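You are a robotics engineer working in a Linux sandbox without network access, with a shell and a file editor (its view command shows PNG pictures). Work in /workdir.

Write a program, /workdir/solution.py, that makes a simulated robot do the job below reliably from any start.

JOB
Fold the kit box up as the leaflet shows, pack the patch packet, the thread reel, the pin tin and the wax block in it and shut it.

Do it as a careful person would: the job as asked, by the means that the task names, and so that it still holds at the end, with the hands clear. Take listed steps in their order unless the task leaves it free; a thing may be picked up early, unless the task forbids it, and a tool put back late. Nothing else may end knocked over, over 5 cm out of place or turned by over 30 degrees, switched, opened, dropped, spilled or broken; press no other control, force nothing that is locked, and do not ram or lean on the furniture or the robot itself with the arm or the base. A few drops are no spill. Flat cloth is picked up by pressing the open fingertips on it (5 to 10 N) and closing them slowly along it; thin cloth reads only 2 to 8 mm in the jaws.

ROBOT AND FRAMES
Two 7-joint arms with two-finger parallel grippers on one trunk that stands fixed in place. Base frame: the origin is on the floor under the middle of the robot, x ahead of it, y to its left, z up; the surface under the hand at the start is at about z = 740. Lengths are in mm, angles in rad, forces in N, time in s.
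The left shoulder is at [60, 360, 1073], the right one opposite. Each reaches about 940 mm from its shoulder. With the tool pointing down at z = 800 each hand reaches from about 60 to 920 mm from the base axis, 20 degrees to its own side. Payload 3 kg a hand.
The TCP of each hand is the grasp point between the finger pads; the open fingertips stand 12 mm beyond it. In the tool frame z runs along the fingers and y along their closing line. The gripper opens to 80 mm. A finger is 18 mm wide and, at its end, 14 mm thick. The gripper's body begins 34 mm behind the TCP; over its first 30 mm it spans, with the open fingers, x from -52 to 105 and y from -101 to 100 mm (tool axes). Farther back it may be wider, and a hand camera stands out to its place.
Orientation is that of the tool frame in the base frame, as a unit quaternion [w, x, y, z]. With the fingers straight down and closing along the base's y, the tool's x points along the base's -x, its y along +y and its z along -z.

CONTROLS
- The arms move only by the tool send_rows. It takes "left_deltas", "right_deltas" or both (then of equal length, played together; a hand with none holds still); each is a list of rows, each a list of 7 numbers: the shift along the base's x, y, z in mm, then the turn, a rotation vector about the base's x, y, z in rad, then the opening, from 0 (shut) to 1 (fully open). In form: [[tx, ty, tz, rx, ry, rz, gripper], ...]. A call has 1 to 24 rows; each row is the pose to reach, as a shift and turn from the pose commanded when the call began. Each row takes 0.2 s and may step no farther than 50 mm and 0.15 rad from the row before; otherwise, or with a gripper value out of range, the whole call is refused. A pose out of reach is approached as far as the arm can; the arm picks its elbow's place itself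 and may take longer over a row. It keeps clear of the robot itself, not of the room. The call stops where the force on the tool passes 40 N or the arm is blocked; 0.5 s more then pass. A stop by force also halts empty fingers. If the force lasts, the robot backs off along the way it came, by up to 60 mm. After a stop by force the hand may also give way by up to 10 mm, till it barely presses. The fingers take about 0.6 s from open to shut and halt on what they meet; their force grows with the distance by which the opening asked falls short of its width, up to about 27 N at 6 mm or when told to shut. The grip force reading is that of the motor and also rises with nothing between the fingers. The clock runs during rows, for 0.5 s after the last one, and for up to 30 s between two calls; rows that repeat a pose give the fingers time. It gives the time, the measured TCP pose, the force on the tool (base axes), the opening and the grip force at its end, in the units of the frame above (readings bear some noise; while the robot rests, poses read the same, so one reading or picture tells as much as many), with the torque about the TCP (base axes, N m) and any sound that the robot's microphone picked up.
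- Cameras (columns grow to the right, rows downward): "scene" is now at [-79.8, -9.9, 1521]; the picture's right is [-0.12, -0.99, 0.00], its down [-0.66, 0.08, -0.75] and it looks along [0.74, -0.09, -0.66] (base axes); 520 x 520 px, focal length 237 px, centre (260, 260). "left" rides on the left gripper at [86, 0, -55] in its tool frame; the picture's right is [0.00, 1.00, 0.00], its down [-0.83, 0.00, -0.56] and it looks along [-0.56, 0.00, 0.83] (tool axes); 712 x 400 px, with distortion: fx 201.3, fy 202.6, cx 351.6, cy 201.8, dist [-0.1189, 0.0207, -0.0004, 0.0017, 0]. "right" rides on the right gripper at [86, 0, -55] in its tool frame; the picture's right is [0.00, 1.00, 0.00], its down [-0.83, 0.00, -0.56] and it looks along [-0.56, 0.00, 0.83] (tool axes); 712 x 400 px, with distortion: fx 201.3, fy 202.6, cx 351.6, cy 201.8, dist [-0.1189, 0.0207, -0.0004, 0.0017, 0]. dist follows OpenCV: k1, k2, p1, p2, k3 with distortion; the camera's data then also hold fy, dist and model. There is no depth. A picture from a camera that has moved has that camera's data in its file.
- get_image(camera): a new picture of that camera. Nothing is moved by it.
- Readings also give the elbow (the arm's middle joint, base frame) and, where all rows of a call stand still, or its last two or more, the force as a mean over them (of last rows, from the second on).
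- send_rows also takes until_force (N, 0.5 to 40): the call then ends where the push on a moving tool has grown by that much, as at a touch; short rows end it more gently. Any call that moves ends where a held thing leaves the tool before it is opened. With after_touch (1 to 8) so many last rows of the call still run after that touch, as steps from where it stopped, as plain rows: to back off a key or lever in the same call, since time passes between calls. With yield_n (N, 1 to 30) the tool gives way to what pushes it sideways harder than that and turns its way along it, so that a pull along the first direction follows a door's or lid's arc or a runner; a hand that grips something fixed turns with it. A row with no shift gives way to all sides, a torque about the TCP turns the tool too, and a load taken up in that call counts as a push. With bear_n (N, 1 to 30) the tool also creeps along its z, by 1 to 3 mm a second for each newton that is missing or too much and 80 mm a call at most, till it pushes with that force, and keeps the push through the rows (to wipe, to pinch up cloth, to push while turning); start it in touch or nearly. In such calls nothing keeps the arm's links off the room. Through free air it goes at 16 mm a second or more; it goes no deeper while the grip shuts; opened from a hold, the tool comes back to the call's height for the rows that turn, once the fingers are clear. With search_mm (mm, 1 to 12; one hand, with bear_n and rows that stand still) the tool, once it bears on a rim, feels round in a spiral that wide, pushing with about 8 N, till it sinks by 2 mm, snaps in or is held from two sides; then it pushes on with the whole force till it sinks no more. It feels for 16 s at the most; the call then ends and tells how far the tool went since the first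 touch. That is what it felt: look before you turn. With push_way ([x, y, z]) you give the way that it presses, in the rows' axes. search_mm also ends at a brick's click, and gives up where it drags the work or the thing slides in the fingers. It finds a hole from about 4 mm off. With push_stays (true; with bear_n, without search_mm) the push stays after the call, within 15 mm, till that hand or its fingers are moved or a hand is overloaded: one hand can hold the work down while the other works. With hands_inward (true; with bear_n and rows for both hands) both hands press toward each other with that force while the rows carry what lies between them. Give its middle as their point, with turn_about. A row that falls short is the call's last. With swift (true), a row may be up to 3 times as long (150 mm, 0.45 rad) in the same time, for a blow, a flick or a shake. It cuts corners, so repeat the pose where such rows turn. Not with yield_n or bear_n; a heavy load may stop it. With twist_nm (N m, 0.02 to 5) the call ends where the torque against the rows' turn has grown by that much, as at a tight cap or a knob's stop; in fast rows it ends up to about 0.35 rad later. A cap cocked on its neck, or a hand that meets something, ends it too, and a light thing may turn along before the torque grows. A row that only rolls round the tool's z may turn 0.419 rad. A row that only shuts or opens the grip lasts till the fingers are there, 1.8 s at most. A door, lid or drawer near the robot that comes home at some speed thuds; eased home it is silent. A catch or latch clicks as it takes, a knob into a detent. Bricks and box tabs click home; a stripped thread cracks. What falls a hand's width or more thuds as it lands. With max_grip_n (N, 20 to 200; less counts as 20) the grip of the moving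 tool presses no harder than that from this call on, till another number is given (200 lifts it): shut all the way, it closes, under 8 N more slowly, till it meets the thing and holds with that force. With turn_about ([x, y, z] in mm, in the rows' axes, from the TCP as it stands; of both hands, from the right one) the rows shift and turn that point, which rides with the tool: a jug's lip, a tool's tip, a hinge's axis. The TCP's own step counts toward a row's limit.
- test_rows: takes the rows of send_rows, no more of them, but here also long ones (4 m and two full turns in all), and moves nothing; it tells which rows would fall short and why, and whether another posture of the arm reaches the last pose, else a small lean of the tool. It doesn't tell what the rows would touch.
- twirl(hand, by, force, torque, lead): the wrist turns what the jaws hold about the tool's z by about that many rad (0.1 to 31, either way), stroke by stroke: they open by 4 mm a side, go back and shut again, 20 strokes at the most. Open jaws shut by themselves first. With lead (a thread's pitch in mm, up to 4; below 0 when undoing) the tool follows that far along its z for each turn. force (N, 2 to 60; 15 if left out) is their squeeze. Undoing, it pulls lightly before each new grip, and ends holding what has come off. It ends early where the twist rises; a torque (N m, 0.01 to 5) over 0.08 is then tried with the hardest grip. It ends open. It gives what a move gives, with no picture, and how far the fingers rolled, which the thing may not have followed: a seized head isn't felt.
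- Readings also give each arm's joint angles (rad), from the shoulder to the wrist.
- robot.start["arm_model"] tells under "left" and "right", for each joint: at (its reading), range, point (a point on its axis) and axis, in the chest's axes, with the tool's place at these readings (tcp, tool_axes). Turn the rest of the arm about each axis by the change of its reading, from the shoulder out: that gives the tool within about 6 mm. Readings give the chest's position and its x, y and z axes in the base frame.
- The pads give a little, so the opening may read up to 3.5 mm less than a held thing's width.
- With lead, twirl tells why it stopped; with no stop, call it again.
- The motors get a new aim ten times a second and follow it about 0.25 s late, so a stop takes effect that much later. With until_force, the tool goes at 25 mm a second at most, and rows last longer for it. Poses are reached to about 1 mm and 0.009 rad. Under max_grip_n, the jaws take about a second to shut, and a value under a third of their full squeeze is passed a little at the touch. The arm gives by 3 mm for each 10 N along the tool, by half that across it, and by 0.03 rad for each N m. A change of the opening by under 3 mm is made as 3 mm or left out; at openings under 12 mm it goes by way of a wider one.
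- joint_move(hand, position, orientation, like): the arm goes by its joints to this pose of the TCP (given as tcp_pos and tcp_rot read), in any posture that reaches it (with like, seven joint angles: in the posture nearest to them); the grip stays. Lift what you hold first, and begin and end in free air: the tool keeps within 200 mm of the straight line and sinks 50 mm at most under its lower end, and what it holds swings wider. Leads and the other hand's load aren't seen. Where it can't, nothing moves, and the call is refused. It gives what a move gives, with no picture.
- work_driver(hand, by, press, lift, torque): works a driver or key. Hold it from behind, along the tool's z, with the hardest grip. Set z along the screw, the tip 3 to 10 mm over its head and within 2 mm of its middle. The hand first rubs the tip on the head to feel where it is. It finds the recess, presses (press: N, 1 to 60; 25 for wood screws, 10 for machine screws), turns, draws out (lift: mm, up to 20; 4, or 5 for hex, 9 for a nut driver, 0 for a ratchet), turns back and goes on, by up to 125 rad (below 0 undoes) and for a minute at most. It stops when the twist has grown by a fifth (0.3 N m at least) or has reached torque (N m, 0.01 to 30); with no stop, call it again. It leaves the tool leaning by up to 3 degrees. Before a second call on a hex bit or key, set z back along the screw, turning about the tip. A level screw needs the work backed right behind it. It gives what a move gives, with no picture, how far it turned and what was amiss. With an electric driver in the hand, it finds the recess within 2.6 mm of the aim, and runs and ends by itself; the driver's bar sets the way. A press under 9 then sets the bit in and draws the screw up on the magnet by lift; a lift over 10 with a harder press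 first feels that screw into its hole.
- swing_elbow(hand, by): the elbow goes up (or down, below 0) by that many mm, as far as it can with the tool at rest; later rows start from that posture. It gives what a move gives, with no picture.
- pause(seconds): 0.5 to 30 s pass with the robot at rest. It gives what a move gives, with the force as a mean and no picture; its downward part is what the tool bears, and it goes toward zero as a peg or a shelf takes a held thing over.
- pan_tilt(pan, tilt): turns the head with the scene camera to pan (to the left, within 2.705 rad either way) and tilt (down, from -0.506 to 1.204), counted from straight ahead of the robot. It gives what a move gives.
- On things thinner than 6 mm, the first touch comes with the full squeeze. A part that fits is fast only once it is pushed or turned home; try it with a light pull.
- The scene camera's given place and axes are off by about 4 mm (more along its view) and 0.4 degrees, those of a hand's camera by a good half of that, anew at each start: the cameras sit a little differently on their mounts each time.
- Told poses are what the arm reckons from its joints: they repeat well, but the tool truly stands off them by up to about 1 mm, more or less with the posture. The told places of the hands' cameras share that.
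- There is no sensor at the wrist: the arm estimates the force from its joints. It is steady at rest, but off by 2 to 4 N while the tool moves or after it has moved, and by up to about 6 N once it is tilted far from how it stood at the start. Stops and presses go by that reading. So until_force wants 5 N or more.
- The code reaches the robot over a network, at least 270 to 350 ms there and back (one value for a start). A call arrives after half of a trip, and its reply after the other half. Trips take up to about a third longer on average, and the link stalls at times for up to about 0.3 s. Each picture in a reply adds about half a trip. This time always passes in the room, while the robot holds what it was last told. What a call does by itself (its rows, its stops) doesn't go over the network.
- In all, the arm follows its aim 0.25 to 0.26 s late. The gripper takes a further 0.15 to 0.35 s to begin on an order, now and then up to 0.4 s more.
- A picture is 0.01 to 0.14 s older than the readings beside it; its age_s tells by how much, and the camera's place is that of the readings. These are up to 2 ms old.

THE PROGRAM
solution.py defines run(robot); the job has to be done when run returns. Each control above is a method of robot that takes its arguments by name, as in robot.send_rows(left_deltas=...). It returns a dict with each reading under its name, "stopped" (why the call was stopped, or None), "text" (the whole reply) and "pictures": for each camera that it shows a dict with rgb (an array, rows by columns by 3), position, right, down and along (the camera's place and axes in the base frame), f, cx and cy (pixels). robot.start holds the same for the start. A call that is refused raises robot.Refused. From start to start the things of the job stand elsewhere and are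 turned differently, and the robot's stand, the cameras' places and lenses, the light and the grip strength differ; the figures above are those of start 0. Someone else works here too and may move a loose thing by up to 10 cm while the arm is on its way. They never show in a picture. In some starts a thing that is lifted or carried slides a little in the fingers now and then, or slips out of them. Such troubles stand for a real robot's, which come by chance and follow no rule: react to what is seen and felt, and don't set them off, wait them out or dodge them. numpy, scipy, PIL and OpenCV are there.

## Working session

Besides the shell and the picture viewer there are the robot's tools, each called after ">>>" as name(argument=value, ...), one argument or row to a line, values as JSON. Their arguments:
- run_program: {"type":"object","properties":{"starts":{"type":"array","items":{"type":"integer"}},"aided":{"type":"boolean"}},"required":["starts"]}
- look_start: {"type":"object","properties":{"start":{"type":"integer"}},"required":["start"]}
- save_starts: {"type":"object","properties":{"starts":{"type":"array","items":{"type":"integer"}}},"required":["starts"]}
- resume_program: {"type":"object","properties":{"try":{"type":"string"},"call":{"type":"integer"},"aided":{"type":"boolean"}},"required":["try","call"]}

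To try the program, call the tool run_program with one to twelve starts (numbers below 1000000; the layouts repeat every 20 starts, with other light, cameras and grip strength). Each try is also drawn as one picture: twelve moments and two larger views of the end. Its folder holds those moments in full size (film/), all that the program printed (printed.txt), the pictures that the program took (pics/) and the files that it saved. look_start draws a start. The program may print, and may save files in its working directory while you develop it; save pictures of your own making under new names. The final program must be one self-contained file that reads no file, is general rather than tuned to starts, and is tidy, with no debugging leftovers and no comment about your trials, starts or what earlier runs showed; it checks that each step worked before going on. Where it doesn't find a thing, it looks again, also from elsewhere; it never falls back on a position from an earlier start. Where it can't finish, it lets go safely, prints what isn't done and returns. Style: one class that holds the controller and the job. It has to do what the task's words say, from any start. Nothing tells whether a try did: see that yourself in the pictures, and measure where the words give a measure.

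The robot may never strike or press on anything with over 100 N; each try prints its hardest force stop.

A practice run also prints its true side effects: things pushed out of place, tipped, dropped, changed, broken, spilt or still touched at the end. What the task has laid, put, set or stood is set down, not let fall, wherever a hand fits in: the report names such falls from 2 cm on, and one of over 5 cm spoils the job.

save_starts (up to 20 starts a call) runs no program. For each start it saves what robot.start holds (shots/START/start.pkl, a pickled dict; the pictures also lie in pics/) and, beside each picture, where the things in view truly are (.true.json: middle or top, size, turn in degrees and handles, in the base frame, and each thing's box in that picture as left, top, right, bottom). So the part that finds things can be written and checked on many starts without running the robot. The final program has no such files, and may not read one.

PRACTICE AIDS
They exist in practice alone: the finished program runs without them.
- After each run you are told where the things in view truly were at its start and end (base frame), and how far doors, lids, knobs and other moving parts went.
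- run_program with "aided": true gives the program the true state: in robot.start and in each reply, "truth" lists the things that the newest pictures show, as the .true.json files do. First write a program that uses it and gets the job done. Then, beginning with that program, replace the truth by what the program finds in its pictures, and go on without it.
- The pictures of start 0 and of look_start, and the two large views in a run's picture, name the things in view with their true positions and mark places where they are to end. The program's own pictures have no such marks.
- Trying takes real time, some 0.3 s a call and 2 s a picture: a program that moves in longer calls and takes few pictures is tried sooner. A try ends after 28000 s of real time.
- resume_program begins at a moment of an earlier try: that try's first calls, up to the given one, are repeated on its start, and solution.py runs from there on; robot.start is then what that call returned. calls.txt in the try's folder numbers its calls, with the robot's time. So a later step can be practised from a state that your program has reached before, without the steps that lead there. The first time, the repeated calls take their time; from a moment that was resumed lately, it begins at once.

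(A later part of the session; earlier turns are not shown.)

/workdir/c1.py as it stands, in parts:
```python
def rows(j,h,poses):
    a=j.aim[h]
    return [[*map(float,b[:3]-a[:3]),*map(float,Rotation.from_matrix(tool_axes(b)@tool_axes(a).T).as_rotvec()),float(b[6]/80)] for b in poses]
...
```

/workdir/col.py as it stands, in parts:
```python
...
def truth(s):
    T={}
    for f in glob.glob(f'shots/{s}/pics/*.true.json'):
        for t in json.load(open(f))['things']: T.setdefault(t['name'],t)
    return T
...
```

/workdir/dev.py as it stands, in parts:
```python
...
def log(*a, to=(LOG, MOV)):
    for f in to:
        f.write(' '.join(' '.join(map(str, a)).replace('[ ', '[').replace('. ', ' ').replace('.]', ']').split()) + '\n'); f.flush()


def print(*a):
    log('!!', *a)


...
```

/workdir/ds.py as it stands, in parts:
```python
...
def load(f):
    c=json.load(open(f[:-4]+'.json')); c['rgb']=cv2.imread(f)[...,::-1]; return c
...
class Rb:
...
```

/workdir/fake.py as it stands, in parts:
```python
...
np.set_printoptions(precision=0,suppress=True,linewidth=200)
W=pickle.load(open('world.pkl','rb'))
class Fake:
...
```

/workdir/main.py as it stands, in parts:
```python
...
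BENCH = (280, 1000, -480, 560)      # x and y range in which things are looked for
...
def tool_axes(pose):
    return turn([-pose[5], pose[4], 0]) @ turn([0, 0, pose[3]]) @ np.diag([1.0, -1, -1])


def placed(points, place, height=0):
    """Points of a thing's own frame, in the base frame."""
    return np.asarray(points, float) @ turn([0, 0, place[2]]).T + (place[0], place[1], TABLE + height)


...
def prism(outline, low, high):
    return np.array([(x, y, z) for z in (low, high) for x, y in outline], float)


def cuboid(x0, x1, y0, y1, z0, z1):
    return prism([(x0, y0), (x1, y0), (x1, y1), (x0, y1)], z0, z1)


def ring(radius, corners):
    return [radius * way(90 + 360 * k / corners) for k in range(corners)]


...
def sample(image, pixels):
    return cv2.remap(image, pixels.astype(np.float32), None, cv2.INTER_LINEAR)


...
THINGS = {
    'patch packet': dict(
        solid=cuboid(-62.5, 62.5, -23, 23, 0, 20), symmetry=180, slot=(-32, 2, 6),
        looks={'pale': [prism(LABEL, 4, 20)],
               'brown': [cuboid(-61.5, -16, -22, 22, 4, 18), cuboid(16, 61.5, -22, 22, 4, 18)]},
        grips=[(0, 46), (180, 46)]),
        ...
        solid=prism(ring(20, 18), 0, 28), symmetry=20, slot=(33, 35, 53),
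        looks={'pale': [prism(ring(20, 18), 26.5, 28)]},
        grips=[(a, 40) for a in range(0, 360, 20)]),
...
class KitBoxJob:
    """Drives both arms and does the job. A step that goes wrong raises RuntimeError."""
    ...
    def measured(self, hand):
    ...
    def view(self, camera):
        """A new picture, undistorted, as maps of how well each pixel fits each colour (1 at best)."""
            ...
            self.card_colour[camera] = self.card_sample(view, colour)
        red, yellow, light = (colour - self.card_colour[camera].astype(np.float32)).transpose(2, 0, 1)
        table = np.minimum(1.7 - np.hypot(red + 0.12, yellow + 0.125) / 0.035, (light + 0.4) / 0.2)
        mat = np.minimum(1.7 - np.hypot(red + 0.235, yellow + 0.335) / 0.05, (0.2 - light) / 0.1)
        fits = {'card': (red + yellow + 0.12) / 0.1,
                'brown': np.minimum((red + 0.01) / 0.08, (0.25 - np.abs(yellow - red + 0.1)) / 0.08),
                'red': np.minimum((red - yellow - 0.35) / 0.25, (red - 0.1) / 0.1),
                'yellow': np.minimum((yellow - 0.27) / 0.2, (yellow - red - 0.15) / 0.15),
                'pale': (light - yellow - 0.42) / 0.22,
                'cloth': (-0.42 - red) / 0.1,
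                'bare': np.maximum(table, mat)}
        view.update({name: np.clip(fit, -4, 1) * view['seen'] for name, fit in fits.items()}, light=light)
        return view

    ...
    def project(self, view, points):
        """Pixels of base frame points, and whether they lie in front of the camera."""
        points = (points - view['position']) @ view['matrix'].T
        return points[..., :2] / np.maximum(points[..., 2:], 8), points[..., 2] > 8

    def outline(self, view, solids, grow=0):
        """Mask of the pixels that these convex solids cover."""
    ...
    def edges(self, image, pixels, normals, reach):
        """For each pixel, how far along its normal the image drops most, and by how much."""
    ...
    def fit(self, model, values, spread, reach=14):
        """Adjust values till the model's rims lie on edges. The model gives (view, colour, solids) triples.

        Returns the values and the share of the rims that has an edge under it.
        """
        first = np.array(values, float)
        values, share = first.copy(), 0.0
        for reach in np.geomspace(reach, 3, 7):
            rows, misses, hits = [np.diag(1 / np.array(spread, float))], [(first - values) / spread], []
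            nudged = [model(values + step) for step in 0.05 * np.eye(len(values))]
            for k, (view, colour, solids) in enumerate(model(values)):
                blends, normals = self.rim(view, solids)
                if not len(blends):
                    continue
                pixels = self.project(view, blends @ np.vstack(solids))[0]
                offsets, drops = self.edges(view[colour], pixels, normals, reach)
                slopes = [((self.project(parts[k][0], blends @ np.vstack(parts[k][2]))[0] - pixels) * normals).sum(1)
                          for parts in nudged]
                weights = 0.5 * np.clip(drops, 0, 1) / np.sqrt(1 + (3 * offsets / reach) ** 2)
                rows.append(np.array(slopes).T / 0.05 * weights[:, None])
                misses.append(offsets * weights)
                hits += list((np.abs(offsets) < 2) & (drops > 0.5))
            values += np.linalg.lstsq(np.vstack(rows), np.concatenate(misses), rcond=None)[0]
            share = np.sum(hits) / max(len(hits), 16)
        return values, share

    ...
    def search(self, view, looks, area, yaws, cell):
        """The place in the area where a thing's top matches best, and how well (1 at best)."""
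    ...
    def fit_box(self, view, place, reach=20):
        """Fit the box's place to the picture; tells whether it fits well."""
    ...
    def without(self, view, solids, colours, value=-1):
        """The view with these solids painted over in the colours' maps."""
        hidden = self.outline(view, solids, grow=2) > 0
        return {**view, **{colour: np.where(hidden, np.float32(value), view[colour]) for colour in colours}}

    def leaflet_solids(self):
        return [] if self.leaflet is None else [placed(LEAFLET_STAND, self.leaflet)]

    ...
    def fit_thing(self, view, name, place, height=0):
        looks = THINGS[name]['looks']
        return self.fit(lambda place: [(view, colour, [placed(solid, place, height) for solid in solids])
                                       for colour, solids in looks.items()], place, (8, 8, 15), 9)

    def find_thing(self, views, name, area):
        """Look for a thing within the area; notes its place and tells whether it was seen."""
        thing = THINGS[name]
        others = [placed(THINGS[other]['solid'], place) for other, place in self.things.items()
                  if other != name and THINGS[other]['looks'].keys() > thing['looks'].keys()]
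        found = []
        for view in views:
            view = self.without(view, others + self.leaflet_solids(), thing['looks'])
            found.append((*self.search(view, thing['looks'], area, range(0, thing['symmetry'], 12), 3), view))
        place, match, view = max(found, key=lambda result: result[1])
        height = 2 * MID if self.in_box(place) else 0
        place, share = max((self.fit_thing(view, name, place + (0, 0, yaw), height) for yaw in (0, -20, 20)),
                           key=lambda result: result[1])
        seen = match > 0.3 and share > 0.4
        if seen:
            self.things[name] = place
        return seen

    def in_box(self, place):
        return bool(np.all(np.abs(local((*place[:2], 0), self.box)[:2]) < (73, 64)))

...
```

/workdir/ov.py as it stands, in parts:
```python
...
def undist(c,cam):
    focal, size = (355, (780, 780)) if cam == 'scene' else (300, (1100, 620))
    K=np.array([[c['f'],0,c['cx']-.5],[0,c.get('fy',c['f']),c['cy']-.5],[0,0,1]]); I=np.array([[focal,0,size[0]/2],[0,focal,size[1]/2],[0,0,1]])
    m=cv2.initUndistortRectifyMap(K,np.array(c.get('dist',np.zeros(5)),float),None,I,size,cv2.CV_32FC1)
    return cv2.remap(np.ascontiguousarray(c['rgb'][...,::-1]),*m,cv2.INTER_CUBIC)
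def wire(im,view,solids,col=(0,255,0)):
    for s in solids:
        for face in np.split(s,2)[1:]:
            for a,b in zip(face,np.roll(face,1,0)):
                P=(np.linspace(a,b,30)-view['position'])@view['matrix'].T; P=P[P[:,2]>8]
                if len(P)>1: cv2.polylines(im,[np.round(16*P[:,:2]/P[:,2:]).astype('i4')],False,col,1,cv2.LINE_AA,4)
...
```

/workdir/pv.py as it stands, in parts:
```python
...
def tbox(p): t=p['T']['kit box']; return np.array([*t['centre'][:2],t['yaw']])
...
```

View /workdir/start0/pics/000_left.png

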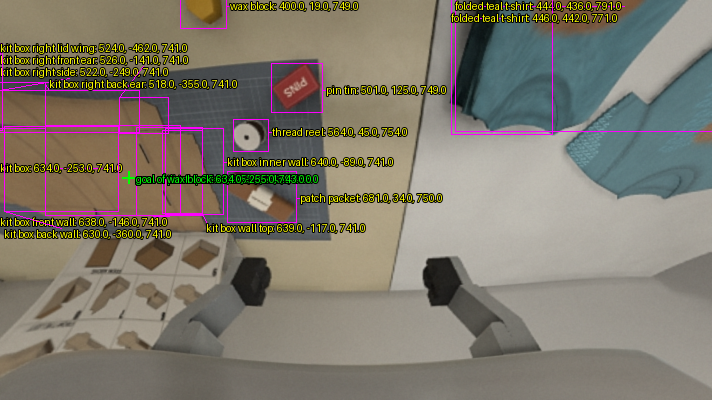

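```bash
cd /workdir && cat col.py | head -12; cat > rl.py <<'E'
import pickle,numpy as np,cv2,ov,pv
from main import *
from col import truth
import ds
np.set_printoptions(precision=2,suppress=True,linewidth=200)
class J(KitBoxJob):
    def rest(s,h): pass
ims=[]
def one(j,c,cam,p,tag):
    v=j.view(cam); im=ov.undist(c,cam).astype(np.float32)
    x,y=np.meshgrid(np.arange(-45,45,.75),np.arange(-45,45,.75)); px,_=j.project(v,np.dstack([x+p[0],y+p[1],0*x+768]))
    t=sample(im,px); r=np.hypot(x,y); b,g,rr=np.log(t+4).transpose(2,0,1); col=np.dstack([rr-g,g-b,g])-j.card_colour[cam]
    print(tag,'top',np.median(col[(r>7)&(r<15)],0),'ring',np.median(col[(r>26)&(r<34)],0),'hole',col[r<6][:,2].min().round(2), 'd',np.linalg.norm(v['position']-(*p[:2],768)).round())
    ims.append(np.clip(t,0,255).astype('u1'))
for s in range(20):
    d=pickle.load(open(f'shots/{s}/start.pkl','rb')); T=truth(s); j=J(ds.Rb(d)); j.box=np.array([*T['kit box']['centre'][:2],T['kit box']['yaw']])
    if 'thread reel' in T: one(j,d['pictures'][L],L,T['thread reel']['centre'],s)
P=pv.load('043')
for i,p in enumerate(P):
    if 'thread reel' in p['seen'] and p['cam']==L and i in (20,21,27,28,29,30,33,34,35):
        j,c=pv.job(p); one(j,c,L,p['T']['thread reel']['centre'],f'p{i}')
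while len(ims)%10: ims.append(ims[0]*0)
cv2.imwrite('v/a.png',np.vstack([np.hstack(ims[i:i+10]) for i in range(0,len(ims),10)]))
E
python3 rl.py
```

```text
import json,pickle,glob,numpy as np,cv2
from rect import proj
np.set_printoptions(precision=2,suppress=True,linewidth=200)
def truth(s):
    T={}
    for f in glob.glob(f'shots/{s}/pics/*.true.json'):
        for t in json.load(open(f))['things']: T.setdefault(t['name'],t)
    return T
if __name__=='__main__':
  R={}
  for s in range(20):
    T=truth(s); d=pickle.load(open(f'shots/{s}/start.pkl','rb'))
0 top [-0.15 -0.23  0.44] ring [-0.24 -0.33 -0.3 ] hole -1.48 d 335.0
1 top [-0.15 -0.22  0.44] ring [-0.16 -0.25 -0.32] hole -1.27 d 393.0
2 top [-0.16 -0.23  0.74] ring [-0.13 -0.11  0.06] hole -0.53 d 375.0
3 top [-0.16 -0.23  0.39] ring [-0.12 -0.1   0.13] hole -1.47 d 371.0
4 top [-0.15 -0.23  0.37] ring [-0.12 -0.1   0.13] hole -1.25 d 409.0
5 top [-0.13 -0.21  0.41] ring [-0.22 -0.31 -0.26] hole -1.59 d 356.0
6 top [-0.15 -0.21  0.59] ring [-0.12 -0.1   0.35] hole 0.17 d 454.0
7 top [-0.16 -0.23  0.63] ring [-0.24 -0.33 -0.12] hole -0.07 d 440.0
8 top [-0.15 -0.23  0.55] ring [-0.23 -0.33 -0.25] hole -1.15 d 319.0
9 top [-0.15 -0.22  0.55] ring [-0.24 -0.32 -0.19] hole -0.33 d 368.0
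10 top [-0.16 -0.22  0.46] ring [-0.13 -0.11  0.07] hole -1.25 d 293.0
11 top [-0.16 -0.23  0.74] ring [-0.13 -0.12  0.43] hole -1.21 d 335.0
12 top [-0.15 -0.21  0.37] ring [-0.12 -0.1   0.11] hole -1.43 d 363.0
13 top [-0.15 -0.23  0.49] ring [-0.23 -0.32 -0.22] hole -0.57 d 393.0
14 top [-0.16 -0.23  0.67] ring [-0.13 -0.13  0.22] hole -1.04 d 321.0
15 top [-0.15 -0.24  0.46] ring [-0.19 -0.31 -0.25] hole -1.08 d 379.0
16 top [-0.16 -0.23  0.68] ring [-0.12 -0.11  0.4 ] hole -0.33 d 512.0
17 top [-0.17 -0.25  0.48] ring [-0.12 -0.12  0.23] hole -0.75 d 367.0
18 top [-0.15 -0.23  0.42] ring [-0.12 -0.1  -0.11] hole -1.3 d 396.0
19 top [-0.16 -0.22  0.65] ring [-0.24 -0.33 -0.13] hole -0.43 d 496.0
p20 top [-0.16 -0.23  0.7 ] ring [-0.13 -0.14  0.33] hole -1.15 d 336.0
p21 top [-0.21 -0.29 -3.27] ring [-0.21 -0.29 -3.27] hole -3.27 d 351.0
p27 top [-0.16 -0.23  0.62] ring [-0.13 -0.13  0.26] hole -1.19 d 336.0
p28 top [-0.21 -0.29 -3.27] ring [-0.21 -0.29 -3.27] hole -3.27 d 352.0
p29 top [-0.16 -0.23  0.48] ring [-0.13 -0.12  0.15] hole -1.27 d 152.0
p30 top [-0.16 -0.21  0.18] ring [-0.13 -0.13 -0.13] hole -1.65 d 110.0
p33 top [-0.15 -0.22  0.45] ring [ 0.   -0.   -0.48] hole -1.25 d 234.0
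p34 top [-0.16 -0.23  0.51] ring [ 0.   -0.   -0.28] hole -1.13 d 375.0
p35 top [-0.21 -0.29 -3.27] ring [-0.21 -0.29 -3.27] hole -3.27 d 389.0
```

View /workdir/v/a.png

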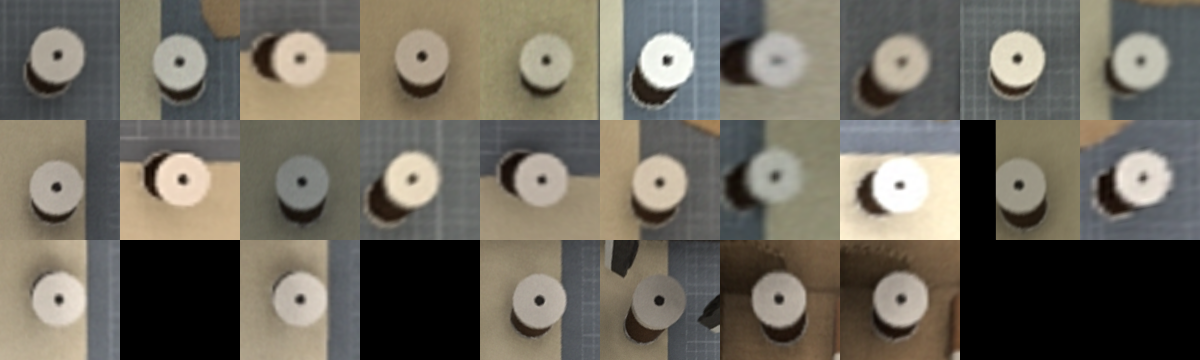

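```bash
cd /workdir && cp main.py old/main_v2.py && python3 - <<'E'
s=open('main.py').read()
s=s.replace("""                'pale': (light - yellow - 0.42) / 0.22,
""","""                'pale': np.minimum((-0.16 - yellow) / 0.05, (light - yellow + red - 0.12) / 0.2),
                'dark': (cv2.medianBlur(light, 5) + cv2.GaussianBlur(light, (0, 0), 6) - 2 * light - 0.3) / 0.3,
""")
s=s.replace("""        looks={'pale': [prism(ring(20, 18), 26.5, 28)]},""","""        looks={'pale': [prism(ring(20, 18), 26.5, 28)], 'dark': [prism(ring(2, 4), 27, 28)]},""")
s=s.replace("THINGS[other]['looks'].keys() > thing['looks'].keys()","THINGS[other]['looks'].keys() & thing['looks'].keys()")
open('main.py','w').write(s)
E
cat > th.py <<'E'
"""things: match at the truth vs best elsewhere, on start pictures and run pictures"""
import sys,pickle,numpy as np,cv2,ov,pv,ds
from main import *
from col import truth
np.set_printoptions(precision=1,suppress=True,linewidth=200)
W=pickle.load(open('world.pkl','rb'))
names=[n for n in THINGS if n[:3] in sys.argv[1]]
def test(j,v,T,tag):
    o=f'{tag} '
    tp=lambda n:np.array([*T[n]['centre'][:2],T[n]['yaw']])
    for n in names:
        if n not in T: continue
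        th=THINGS[n]; p=tp(n); others=[placed(THINGS[m]['solid'],tp(m)) for m in THINGS if m!=n and m in T and THINGS[m]['looks'].keys()&th['looks'].keys() and (n!='patch packet')]
        w=j.without(v,others+j.leaflet_solids(),th['looks'])
        q,m=j.search(w,th['looks'],(p[0]-100,p[0]+100,p[1]-100,p[1]+100),range(0,th['symmetry'],12),3)
        h=3 if j.in_box(p) else 0
        f,sh=max((j.fit_thing(w,n,q+(0,0,y),h) for y in (0,-20,20)),key=lambda r:r[1]); e=f-p; e[2]=(e[2]+th['symmetry']/2)%th['symmetry']-th['symmetry']/2
        w=j.without(w,[placed(th['solid'],p)],th['looks']); q2,m2=j.search(w,th['looks'],BENCH,range(0,th['symmetry'],12),3); sh2=j.fit_thing(w,n,q2)[1]
        o+=f'{n[:3]} {m:.2f}/{sh:.2f} e{e} false {m2:.2f}/{sh2:.2f} {q2[:2]} | '
    print(' '.join(o.replace('. ',' ').replace('.]',']').replace('[ ','[').split()))
if len(sys.argv)<3:
  for s in range(20):
    d=pickle.load(open(f'shots/{s}/start.pkl','rb')); T=truth(s); j=KitBoxJob(ds.Rb(d)); j.box=np.array([*T['kit box']['centre'][:2],T['kit box']['yaw']]); j.leaflet=W[s]['leaflet']
    test(j,j.view(L),T,s)
else:
  P=pv.load(sys.argv[2])
  for i in map(int,sys.argv[3].split(',')):
    p=P[i]; j,c=pv.job(p); test(j,j.view(L),{n:t for n,t in p['T'].items()},f'p{i}')
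E
python3 th.py thr,pat; python3 th.py thr,pat 043 20,21,22,23,26,27,28,29,30,33,34
```

```text
0 pat 0.71/0.78 e[-1.1 -4.7 0.8] false 0.22/0.14 [565 36] | thr 0.74/1.00 e[-2.3 -4 7.4] false 0.24/0.39 [508 123] |
1 pat 0.70/0.81 e[-1.6 -0.6 0.5] false 0.22/0.22 [535 -12] | thr 0.74/1.00 e[-0.7 1 -9 ] false 0.32/0.44 [655 72] |
2 pat 0.61/0.63 e[-0.2 -2.1 1.3] false 0.21/0.23 [742 159] | thr 0.72/0.86 e[-0.9 -1.5 -2.2] false 0.25/0.69 [736 -9] |
3 pat 0.69/0.80 e[2.6 -1.9 -1.5] false 0.21/0.13 [442 27] | thr 0.76/1.00 e[1 -3 2.9] false 0.24/0.47 [844 66] |
4 pat 0.72/0.76 e[4.4 -2.6 0 ] false 0.18/0.16 [427 33] | thr 0.73/1.00 e[4.5 -0.1 4.5] false 0.29/0.64 [799 78] |
5 pat 0.68/0.79 e[6.1 1 -0.1] false 0.22/0.20 [553 150] | thr 0.77/1.00 e[5 -0.3 8.5] false 0.24/0.65 [850 207] |
6 pat 0.62/0.54 e[-1.5 -0.1 2.5] false 0.25/0.14 [778 144] | thr 0.34/1.00 e[-2.6 -0.1 2.3] false 0.27/0.69 [586 78] |
7 pat 0.64/0.74 e[2.1 0.3 1.3] false 0.23/0.20 [613 9] | thr 0.53/0.58 e[-0.1 2.3 3.9] false 0.29/0.63 [688 -6] |
8 pat 0.70/0.70 e[-0.4 -1.2 -0.7] false 0.19/0.15 [619 33] | thr 0.71/0.50 e[-2.3 -0.7 0.1] false 0.20/0.59 [538 30] |
9 pat 0.62/0.73 e[3.3 0.9 0.6] false 0.20/0.18 [535 174] | thr 0.60/0.64 e[-0.6 -0.1 -5 ] false 0.27/0.44 [556 336] |
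10 pat 0.63/0.63 e[-2.2 6.2 0 ] false 0.20/0.18 [439 165] | thr 0.69/0.89 e[-3.4 5.2 0.8] false 0.30/0.36 [532 366] |
11 pat 0.65/0.62 e[2.8 -0.4 2.4] false 0.20/0.26 [664 318] | thr 0.76/0.97 e[1.6 -0.7 1.8] false 0.25/0.58 [727 117] |
12 pat 0.62/0.64 e[0.4 -0.9 -0.5] false 0.20/0.12 [445 -39] | thr 0.70/1.00 e[1.2 1.3 -0.8] false 0.31/0.61 [646 132] |
13 pat 0.67/0.59 e[-6.2 -2 -0 ] false 0.26/0.14 [685 12] | thr 0.71/1.00 e[-6 -1.2 -6.1] false 0.24/0.31 [562 69] |
14 pat 0.71/0.65 e[2.4 0.3 -0.2] false 0.21/0.21 [763 204] | thr 0.72/1.00 e[0.9 -0.8 -6.7] false 0.21/0.39 [520 123] |
15 pat 0.55/0.68 e[-0.4 -1.4 1.6] false 0.19/0.57 [838 165] | thr 0.75/0.92 e[-1 1.4 3.7] false 0.34/0.36 [643 366] |
16 pat 0.69/0.65 e[-3.3 -3.2 0.4] false 0.22/0.23 [781 96] | thr 0.60/1.00 e[-4.3 -4.1 9.8] false 0.27/0.56 [526 108] |
17 pat 0.68/0.76 e[-0.1 2.7 0.6] false 0.21/0.40 [640 186] | thr 0.64/0.92 e[-0.2 4.4 5.5] false 0.26/0.44 [847 -69] |
18 pat 0.70/0.70 e[-0.9 1.9 -0.3] false 0.22/0.25 [409 156] | thr 0.64/1.00 e[-0.5 3.6 -5.7] false 0.35/0.44 [790 213] |
19 pat 0.66/0.75 e[3.1 -2.7 0.4] false 0.24/0.21 [697 54] | thr 0.55/1.00 e[2.1 -2 -6 ] false 0.29/0.72 [589 123] |
p20 pat 0.60/0.66 e[0.6 -0 0.4] false 0.19/0.27 [685 -420] | thr 0.66/0.83 e[-1.8 -0.8 0.7] false 0.30/0.42 [538 357] |
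p21 pat 0.68/0.71 e[1.9 0.1 0.8] false 0.15/0.21 [541 354] | thr 0.08/0.00 e[43.8 -46.8 0 ] false 0.29/0.39 [544 357] |
p22 pat 0.64/0.48 e[0.6 0.2 0.2] false 0.16/0.15 [544 354] | thr 0.00/0.00 e[-100 -100 0] false 0.24/0.38 [550 351] |
p23 pat 0.45/0.34 e[0.8 0.8 1 ] false 0.17/0.00 [700 381] | thr 0.00/0.00 e[-100 -100 0] false 0.24/0.11 [559 339] |
p26 pat 0.47/0.60 e[-0.9 -1.1 -0 ] false 0.19/0.40 [661 -297] | thr 0.10/0.00 e[-51.5 -46.1 -0 ] false 0.16/0.38 [646 -237] |
p27 pat 0.48/0.68 e[0.1 -1.2 0.5] false 0.17/0.24 [598 81] | thr 0.70/0.78 e[-0.3 -0.5 -1.2] false 0.30/0.44 [532 360] |
p28 pat 0.42/0.55 e[1.2 -2.8 0.2] false 0.15/0.09 [508 453] | thr 0.08/0.12 e[45.1 -72.3 -8.2] false 0.30/0.44 [544 357] |
p29 pat 0.24/0.22 e[-0.8 -2.3 2 ] false 0.21/0.10 [442 216] | thr 0.73/0.78 e[-0.9 0.6 1.4] false 0.31/0.14 [541 348] |
p30 pat 0.10/0.07 e[-79.8 58.3 -55.1] false 0.19/0.09 [448 210] | thr 0.63/0.72 e[-1.5 1 -7.4] false 0.18/0.31 [562 156] |
p33 pat 0.48/0.59 e[-1.6 -2 0.2] false 0.32/0.19 [436 -15] | thr 0.83/1.00 e[-0.6 1.4 9.5] false 0.15/0.38 [643 -231] |
p34 pat 0.46/0.65 e[-0.8 -1.2 0.2] false 0.33/0.18 [442 -12] | thr 0.73/1.00 e[-0.1 0.3 9.7] false 0.31/0.39 [538 357] |
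```

```bash
cd /workdir && cat > mp.py <<'E'
"""mp.py run picks maps [thing]: rectified crop round a thing with maps"""
import sys,numpy as np,cv2,ov,pv
from main import *
a=sys.argv; P=pv.load(a[1]); rows=[]; n=[n for n in THINGS if n.startswith(a[4])][0]
for i in map(int,a[2].split(',')):
    p=P[i]; j,c=pv.job(p); v=j.view(p['cam']); im=cv2.convertScaleAbs(ov.undist(c,p['cam']),alpha=1.3); t=p['T'][n]; pl=np.array([*t['centre'][:2],t['yaw']])
    u=j.project(v,np.array(t['centre']))[0]; r=int(300*95/np.linalg.norm(v['position']-t['centre']))
    ims=[im]+[cv2.cvtColor(np.clip(v[m]*100+128,0,255).astype('u1'),cv2.COLOR_GRAY2BGR) for m in a[3].split(',')]
    ims.append(im.copy()); ov.wire(ims[-1],v,[placed(s,pl,t['centre'][2]-740-THINGS[n]['solid'][:,2].max()/2) for s in sum(THINGS[n]['looks'].values(),[])])
    rows.append(np.vstack([cv2.resize(cv2.getRectSubPix(x,(2*r,2*r),tuple(u)),(200,200),interpolation=cv2.INTER_AREA) for x in ims]))
cv2.imwrite('v/a.png',np.hstack(rows))
E
python3 mp.py 043 20,22,23,26,27,33 pale,brown pat
```

```text
(no output)
```

View /workdir/v/a.png

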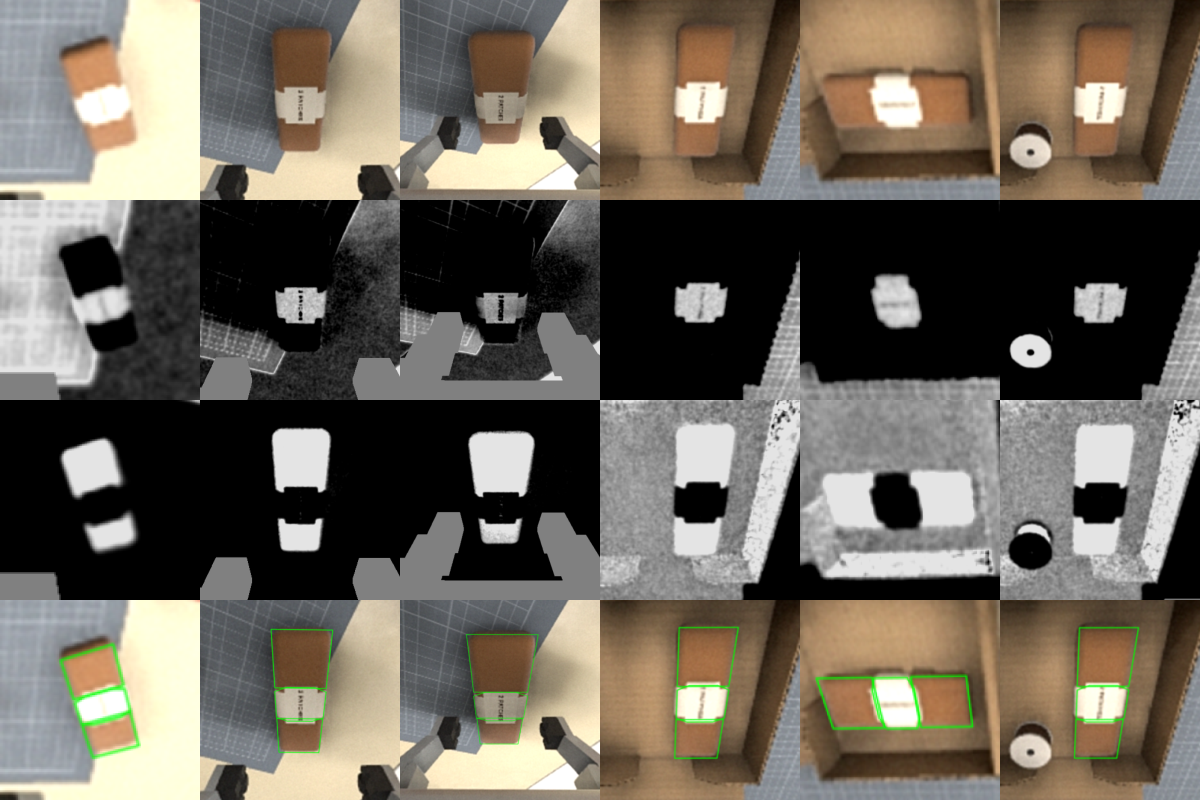

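```bash
cd /workdir && python3 - <<'E'
s=open('main.py').read()
s=s.replace("""np.minimum((-0.16 - yellow) / 0.05, (light - yellow + red - 0.12) / 0.2),""","""np.minimum((-0.17 - yellow) / 0.05, (red + yellow + light / 4 + 0.43) / 0.1),""")
s=s.replace("""                pixels = self.project(view, blends @ np.vstack(solids))[0]
                offsets, drops = self.edges(view[colour], pixels, normals, reach)
                slopes = [((self.project(parts[k][0], blends @ np.vstack(parts[k][2]))[0] - pixels) * normals).sum(1)
                          for parts in nudged]
""","""                points = blends @ np.vstack(solids)
                pixels = self.project(view, points)[0]
                zoom = np.maximum(1, 230 / np.linalg.norm(points - view['position'], axis=1, keepdims=True))
                offsets, drops = self.edges(view[colour], pixels, normals * zoom, reach)
                slopes = [((self.project(parts[k][0], blends @ np.vstack(parts[k][2]))[0] - pixels)
                           * normals / zoom).sum(1) for parts in nudged]
""")
s=s.replace("""'brown': [cuboid(-61.5, -16, -22, 22, 4, 18), cuboid(16, 61.5, -22, 22, 4, 18)]""","""'brown': [cuboid(-61, -16, -21, 21, 4, 17.5), cuboid(16, 61, -21, 21, 4, 17.5)]""")
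open('main.py','w').write(s)
E
python3 th.py thr,pat | cut -c1-130; python3 th.py thr,pat 043 20,22,23,26,27,29,30,33,34; python3 th.py pin,wax 043 20,21,27,28,34,35,36,37,40,41,42,43,44,47
```

```text
0 pat 0.61/0.81 e[-1.4 -4.5 0.7] false 0.21/0.19 [565 39] | thr 0.73/0.78 e[-2.7 -3.8 -0.1] false 0.24/0.50 [508 123] |
1 pat 0.64/0.84 e[-1.9 -0.8 0.4] false 0.22/0.22 [535 -12] | thr 0.74/0.81 e[-0.8 1.6 3.3] false 0.30/0.53 [658 54] |
2 pat 0.54/0.75 e[-1.1 -2.3 0 ] false 0.23/0.23 [742 156] | thr 0.74/0.92 e[-1.4 -1.9 -2.2] false 0.28/0.47 [736 -9] |
3 pat 0.62/0.84 e[2.3 -1.7 -0.8] false 0.21/0.15 [442 27] | thr 0.75/1.00 e[1 -2.7 2.4] false 0.34/0.69 [814 69] |
4 pat 0.68/0.79 e[3.9 -2.7 -0.2] false 0.19/0.17 [427 33] | thr 0.73/1.00 e[4.4 0.3 -2.8] false 0.33/0.61 [775 69] |
5 pat 0.61/0.80 e[5.7 0.9 -0.3] false 0.22/0.22 [553 150] | thr 0.76/0.89 e[4.3 0.2 0.8] false 0.44/0.69 [847 207] |
6 pat 0.56/0.68 e[-2 -0.2 1.2] false 0.24/0.14 [775 144] | thr 0.32/0.89 e[-3.1 -0.2 2.5] false 0.27/0.44 [586 78] |
7 pat 0.59/0.76 e[1.7 0.2 0.7] false 0.24/0.19 [610 9] | thr 0.55/0.78 e[0.2 1.6 4.1] false 0.32/0.50 [688 -6] |
8 pat 0.60/0.74 e[-0.9 -1.2 -0.1] false 0.19/0.17 [619 33] | thr 0.71/0.42 e[-2.2 -1 -7.8] false 0.21/0.46 [538 30] |
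9 pat 0.54/0.72 e[2.8 0.9 0.4] false 0.20/0.22 [535 174] | thr 0.60/0.58 e[-0.6 -0.2 -5.2] false 0.28/0.56 [577 330] |
10 pat 0.60/0.71 e[-2.7 6.1 0.2] false 0.19/0.18 [442 168] | thr 0.68/0.92 e[-3.5 5.5 1.1] false 0.29/0.33 [532 366] |
11 pat 0.58/0.74 e[2.1 -0.5 0.7] false 0.21/0.26 [664 315] | thr 0.81/0.94 e[1.4 -0.8 9.5] false 0.28/0.61 [748 132] |
12 pat 0.55/0.72 e[-0.4 -0.7 0.7] false 0.19/0.11 [445 -39] | thr 0.68/0.92 e[1.1 1.7 -2.6] false 0.31/0.50 [643 102] |
13 pat 0.63/0.68 e[-6.9 -2.2 -0 ] false 0.26/0.16 [685 12] | thr 0.72/0.89 e[-7.1 -0 6 ] false 0.28/0.42 [583 57] |
14 pat 0.62/0.62 e[1.6 0.4 -0.4] false 0.22/0.18 [760 204] | thr 0.72/1.00 e[0.3 -1 -7.3] false 0.21/0.33 [520 123] |
15 pat 0.55/0.77 e[-1.1 -1.1 1.1] false 0.20/0.48 [835 165] | thr 0.75/0.75 e[-1.1 2.3 -4.7] false 0.36/0.44 [643 366] |
16 pat 0.64/0.67 e[-3.5 -2.6 0.3] false 0.22/0.23 [781 96] | thr 0.59/0.94 e[-4.7 -4.4 -9.8] false 0.29/0.50 [553 120] |
17 pat 0.66/0.79 e[-0.6 3.1 1 ] false 0.22/0.42 [640 186] | thr 0.65/0.94 e[-0.9 4.4 6 ] false 0.33/0.61 [802 -54] |
18 pat 0.64/0.79 e[-1.3 2.3 0.1] false 0.21/0.29 [409 156] | thr 0.64/0.97 e[-0.5 3.9 -6.3] false 0.34/0.47 [784 216] |
19 pat 0.60/0.77 e[2.8 -2.6 -0.2] false 0.25/0.24 [697 54] | thr 0.57/0.86 e[0.9 -1.5 -6.1] false 0.31/0.53 [589 123] |
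p20 pat 0.64/0.72 e[-0 -0.5 0.2] false 0.18/0.14 [442 219] | thr 0.77/0.83 e[-1.9 -1.2 0.4] false 0.29/0.42 [538 357] |
p22 pat 0.60/0.63 e[0.1 -0.1 0.6] false 0.16/0.13 [547 357] | thr 0.00/0.00 e[-100 -100 0] false 0.25/0.41 [550 351] |
p23 pat 0.49/0.66 e[0.7 0.2 0.6] false 0.19/0.00 [700 384] | thr 0.00/0.00 e[-100 -100 0] false 0.25/0.38 [559 339] |
p26 pat 0.44/0.57 e[-0.9 -0.9 0.1] false 0.14/0.22 [655 -471] | thr 0.10/0.06 e[19.8 -43.5 -0.5] false 0.15/0.06 [574 -45] |
p27 pat 0.44/0.64 e[0 -1 0.6] false 0.19/0.17 [442 219] | thr 0.75/0.81 e[-0.6 -0.8 -0.7] false 0.29/0.50 [532 360] |
p29 pat 0.23/0.25 e[-0.5 -2.2 -0 ] false 0.21/0.17 [442 216] | thr 0.74/0.97 e[-0.8 0.4 9.8] false 0.30/0.19 [538 345] |
p30 pat 0.10/0.26 e[-83.2 76.4 -89.2] false 0.22/0.15 [448 210] | thr 0.71/1.00 e[-1.1 0.6 -7.4] false 0.18/0.12 [514 342] |
p33 pat 0.44/0.61 e[-1.8 -0.6 -0 ] false 0.32/0.22 [436 -15] | thr 0.83/1.00 e[-0.8 1.4 1.7] false 0.15/0.17 [565 120] |
p34 pat 0.42/0.66 e[-0.7 -1.2 -0.1] false 0.33/0.19 [442 -12] | thr 0.74/0.75 e[-1.2 0.1 1.8] false 0.30/0.47 [535 357] |
p20 pin 0.78/0.98 e[-2.5 -1.1 -0.7] false 0.26/0.00 [790 189] | wax 0.86/1.00 e[-2.6 0.3 24.9] false 0.23/0.00 [775 186] |
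p21 pin 0.77/0.98 e[-0.2 -0.9 -0.1] false 0.25/0.00 [961 195] | wax 0.86/1.00 e[-0.8 0.4 6.4] false 0.24/0.00 [946 192] |
p27 pin 0.78/1.00 e[-1.6 -0.7 -1.3] false 0.26/0.00 [787 222] | wax 0.84/1.00 e[-1.7 0.7 27.7] false 0.23/0.12 [772 222] |
p28 pin 0.77/0.98 e[-0 -0.9 -0.5] false 0.27/0.00 [958 195] | wax 0.85/1.00 e[-0.7 0.5 6 ] false 0.24/0.00 [943 192] |
p34 pin 0.78/0.98 e[-2.1 -0.7 -0.6] false 0.26/0.00 [790 222] | wax 0.84/1.00 e[-2.6 0.7 27.1] false 0.24/0.06 [775 219] |
p35 pin 0.78/0.98 e[-0.3 -0.6 -0.3] false 0.26/0.00 [958 195] | wax 0.86/1.00 e[-1.1 0.6 6.5] false 0.24/0.00 [943 192] |
p36 pin 0.75/1.00 e[-0.5 0.5 -0.3] false 0.29/0.00 [655 399] | wax 0.19/0.00 e[47 8 -5] false 0.27/0.00 [598 261] |
p37 pin 0.73/0.98 e[-0.4 0.3 0.1] false 0.29/0.00 [562 297] | wax 0.16/0.00 e[-73 35 19] false 0.32/0.00 [577 393] |
p40 pin 0.79/0.96 e[-0.1 -0.2 0.3] false 0.30/0.00 [340 -111] | wax 0.37/1.00 e[-2.4 1.2 0.8] false 0.24/0.25 [646 -369] |
p41 pin 0.78/0.91 e[-0 -0.7 0.7] false 0.27/0.00 [790 231] | wax 0.85/1.00 e[-0.8 -0 24.8] false 0.23/0.00 [775 228] |
p42 pin 0.15/0.19 e[24.4 34.4 14.1] false 0.26/0.00 [955 195] | wax 0.86/1.00 e[-1 0.3 5.5] false 0.24/0.00 [940 192] |
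p43 pin 0.16/0.06 e[26 7.9 -16.5] false 0.34/0.00 [895 198] | wax 0.89/1.00 e[-1.3 1.5 -0.6] false 0.32/0.06 [796 192] |
p44 pin 0.65/0.89 e[0.8 -0.2 0.9] false 0.30/0.00 [667 60] | wax 0.89/1.00 e[-1.1 2 0.1] false 0.28/0.00 [661 72] |
p47 pin 0.32/0.00 e[-41.8 -18.7 -8 ] false 0.32/0.00 [400 27] | wax 0.43/0.19 e[-1.9 -45.6 22.3] false 0.43/0.20 [439 57] |
```

```bash
cd /workdir && python3 pv.py 043 25,32,39,46,48,17,50,19,15 3 .55 w; python3 - <<'E'
import pv
P=pv.load('043')
print([(i,p['where'].split('<')[0]) for i,p in enumerate(P)][17:])
E
```

```text
[(17, 'check:621'), (18, 'press_front:1024'), (19, 'check:621'), (20, 'survey:712'), (21, 'survey:712'), (22, 'pick:788'), (23, 'pick:796'), (24, 'pack:902'), (25, 'pack:904'), (26, 'pack:908'), (27, 'survey:712'), (28, 'survey:712'), (29, 'pick:788'), (30, 'pick:796'), (31, 'pack:902'), (32, 'pack:904'), (33, 'pack:908'), (34, 'survey:712'), (35, 'survey:712'), (36, 'pick:788'), (37, 'pick:796'), (38, 'pack:902'), (39, 'pack:904'), (40, 'pack:908'), (41, 'survey:712'), (42, 'survey:712'), (43, 'pick:788'), (44, 'pick:788'), (45, 'pick:796'), (46, 'pack:902'), (47, 'pack:904'), (48, 'pack:908'), (49, 'press_front:1024'), (50, 'check:621')]
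```

View /workdir/v/a.png

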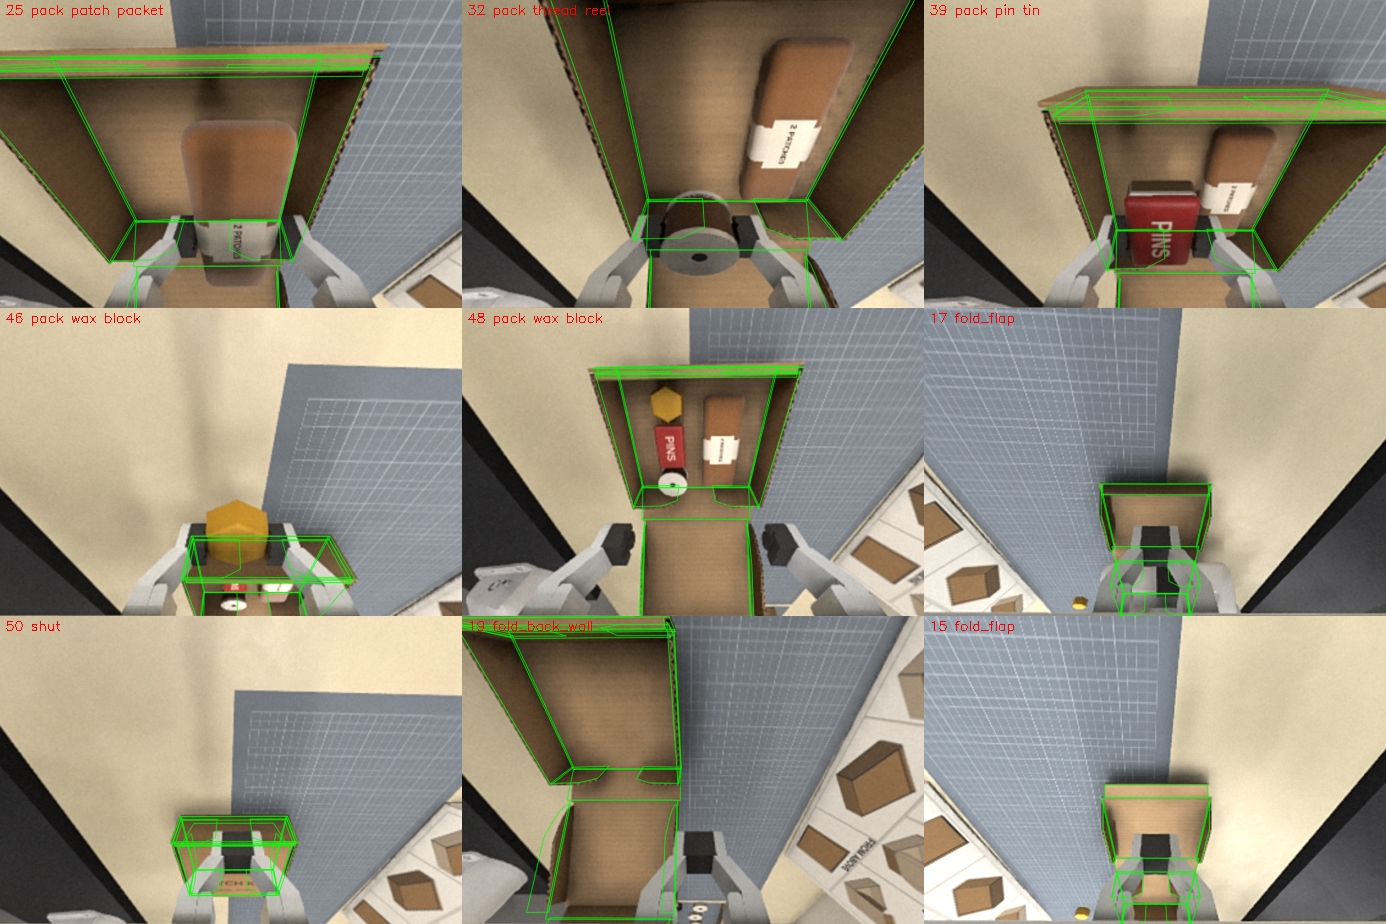

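```bash
cd /workdir && cat > ih.py <<'E'
import sys,numpy as np,cv2,ov,pv
from main import *
np.set_printoptions(precision=1,suppress=True,linewidth=200)
P=pv.load('043'); rng=np.random.default_rng(0)
for i in (24,25,31,32,38,39,46,47):
    p=P[i]; j,c=pv.job(p); v=j.view(L); n=j.gripped[L]; t=p['T'][n]; th=THINGS[n]
    tr=np.array([*t['centre'][:2],t['yaw'],t['centre'][2]-740-th['solid'][:,2].max()/2])
    m=j.measured(L); ax=tool_axes(m)[:,0]
    o=f'{i} {n} true in hand {(np.array(t["centre"])-m[:3])@tool_axes(m)} '
    def model(q):
        return [(v,col,[placed(s,(*(tr[:2]+q[0]*ax[:2]+q[2]*np.array([-ax[1],ax[0]])),tr[2]),tr[3]+q[1]) for s in ss]) for col,ss in th['looks'].items()]
    for d in ((0,0,0),(8,0,0),(-8,0,0),(0,5,0),(5,-5,0)):
        q,sh=j.fit(model,d,(8,5,1.5),24); o+=f'{q}{sh:.2f} '
    w=j.without(v,[placed(th['solid'],tr[:3],tr[3])],['card']); w['seen']=v['seen']&(1-j.outline(v,[placed(th['solid'],tr[:3],tr[3])],6))
    ok=j.fit_box(w,j.box+(3,-3,1)); print(o,ok,j.box-pv.tbox(p))
E
python3 ih.py
```

```text
24 patch packet true in hand [-0.7  0.2  7.9] [0.2 0.9 0.5]0.43 [0.3 1.  0.5]0.43 [-0.   0.8  0.5]0.44 [0.3 1.  0.5]0.44 [0.2 0.9 0.5]0.44  True [  1.    2.5 361.2]
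25 patch packet true in hand [-0.7 -0.   7.7] [-0.9 -0.2 -0.4]0.34 [-0.3  0.6 -1. ]0.37 [-0.2  1.2 -1.5]0.31 [ 1.8  6.7 -3.2]0.32 [-2.1 -2.   0.4]0.40  True [0.1 1.  0.6]
31 thread reel true in hand [-0.2  0.8  4.4] [5.1 2.4 1.3]1.00 [6.  2.8 1.3]1.00 [4.1 1.9 1.3]1.00 [5.8 2.7 1.3]1.00 [5.  2.3 1.3]1.00  True [ 1.5 -1.7  1.6]
32 thread reel true in hand [-0.2  0.3  3.2] [5.1 1.4 0.8]1.00 [6.  1.7 0.7]1.00 [4.3 1.  0.8]1.00 [5.8 1.7 0.8]1.00 [5.  1.3 0.8]1.00  True [-0.9  2.3  0.6]
38 pin tin true in hand [-0.1  0.7  7.7] [-1.3 -2.4  0.6]1.00 [-1.1 -2.3  0.6]1.00 [-1.5 -2.6  0.6]1.00 [-1.1 -2.3  0.6]1.00 [-1.4 -2.5  0.6]1.00  True [ 2.3 -1.1  1.1]
39 pin tin true in hand [-0.4 -0.1  8.2] [-1.2 -2.2 -0. ]1.00 [-1.  -2.1  0. ]1.00 [-1.4 -2.3 -0. ]1.00 [-1.  -2.1  0. ]1.00 [-1.3 -2.3 -0. ]1.00  True [1.1 1.3 0.4]
46 wax block true in hand [-2.1  0.3  9.1] [3.4 1.1 0.7]1.00 [3.7 1.3 0.7]1.00 [3.1 0.9 0.7]1.00 [3.7 1.4 0.7]1.00 [3.2 1.  0.7]1.00  True [1.1 0.1 0.1]
47 wax block true in hand [-1.  -0.1  8.9] [2.9 0.3 0.3]1.00 [3.3 0.5 0.3]1.00 [2.6 0.1 0.2]1.00 [3.2 0.5 0.4]1.00 [2.8 0.1 0.3]1.00  True [0.5 1.5 0.4]
```

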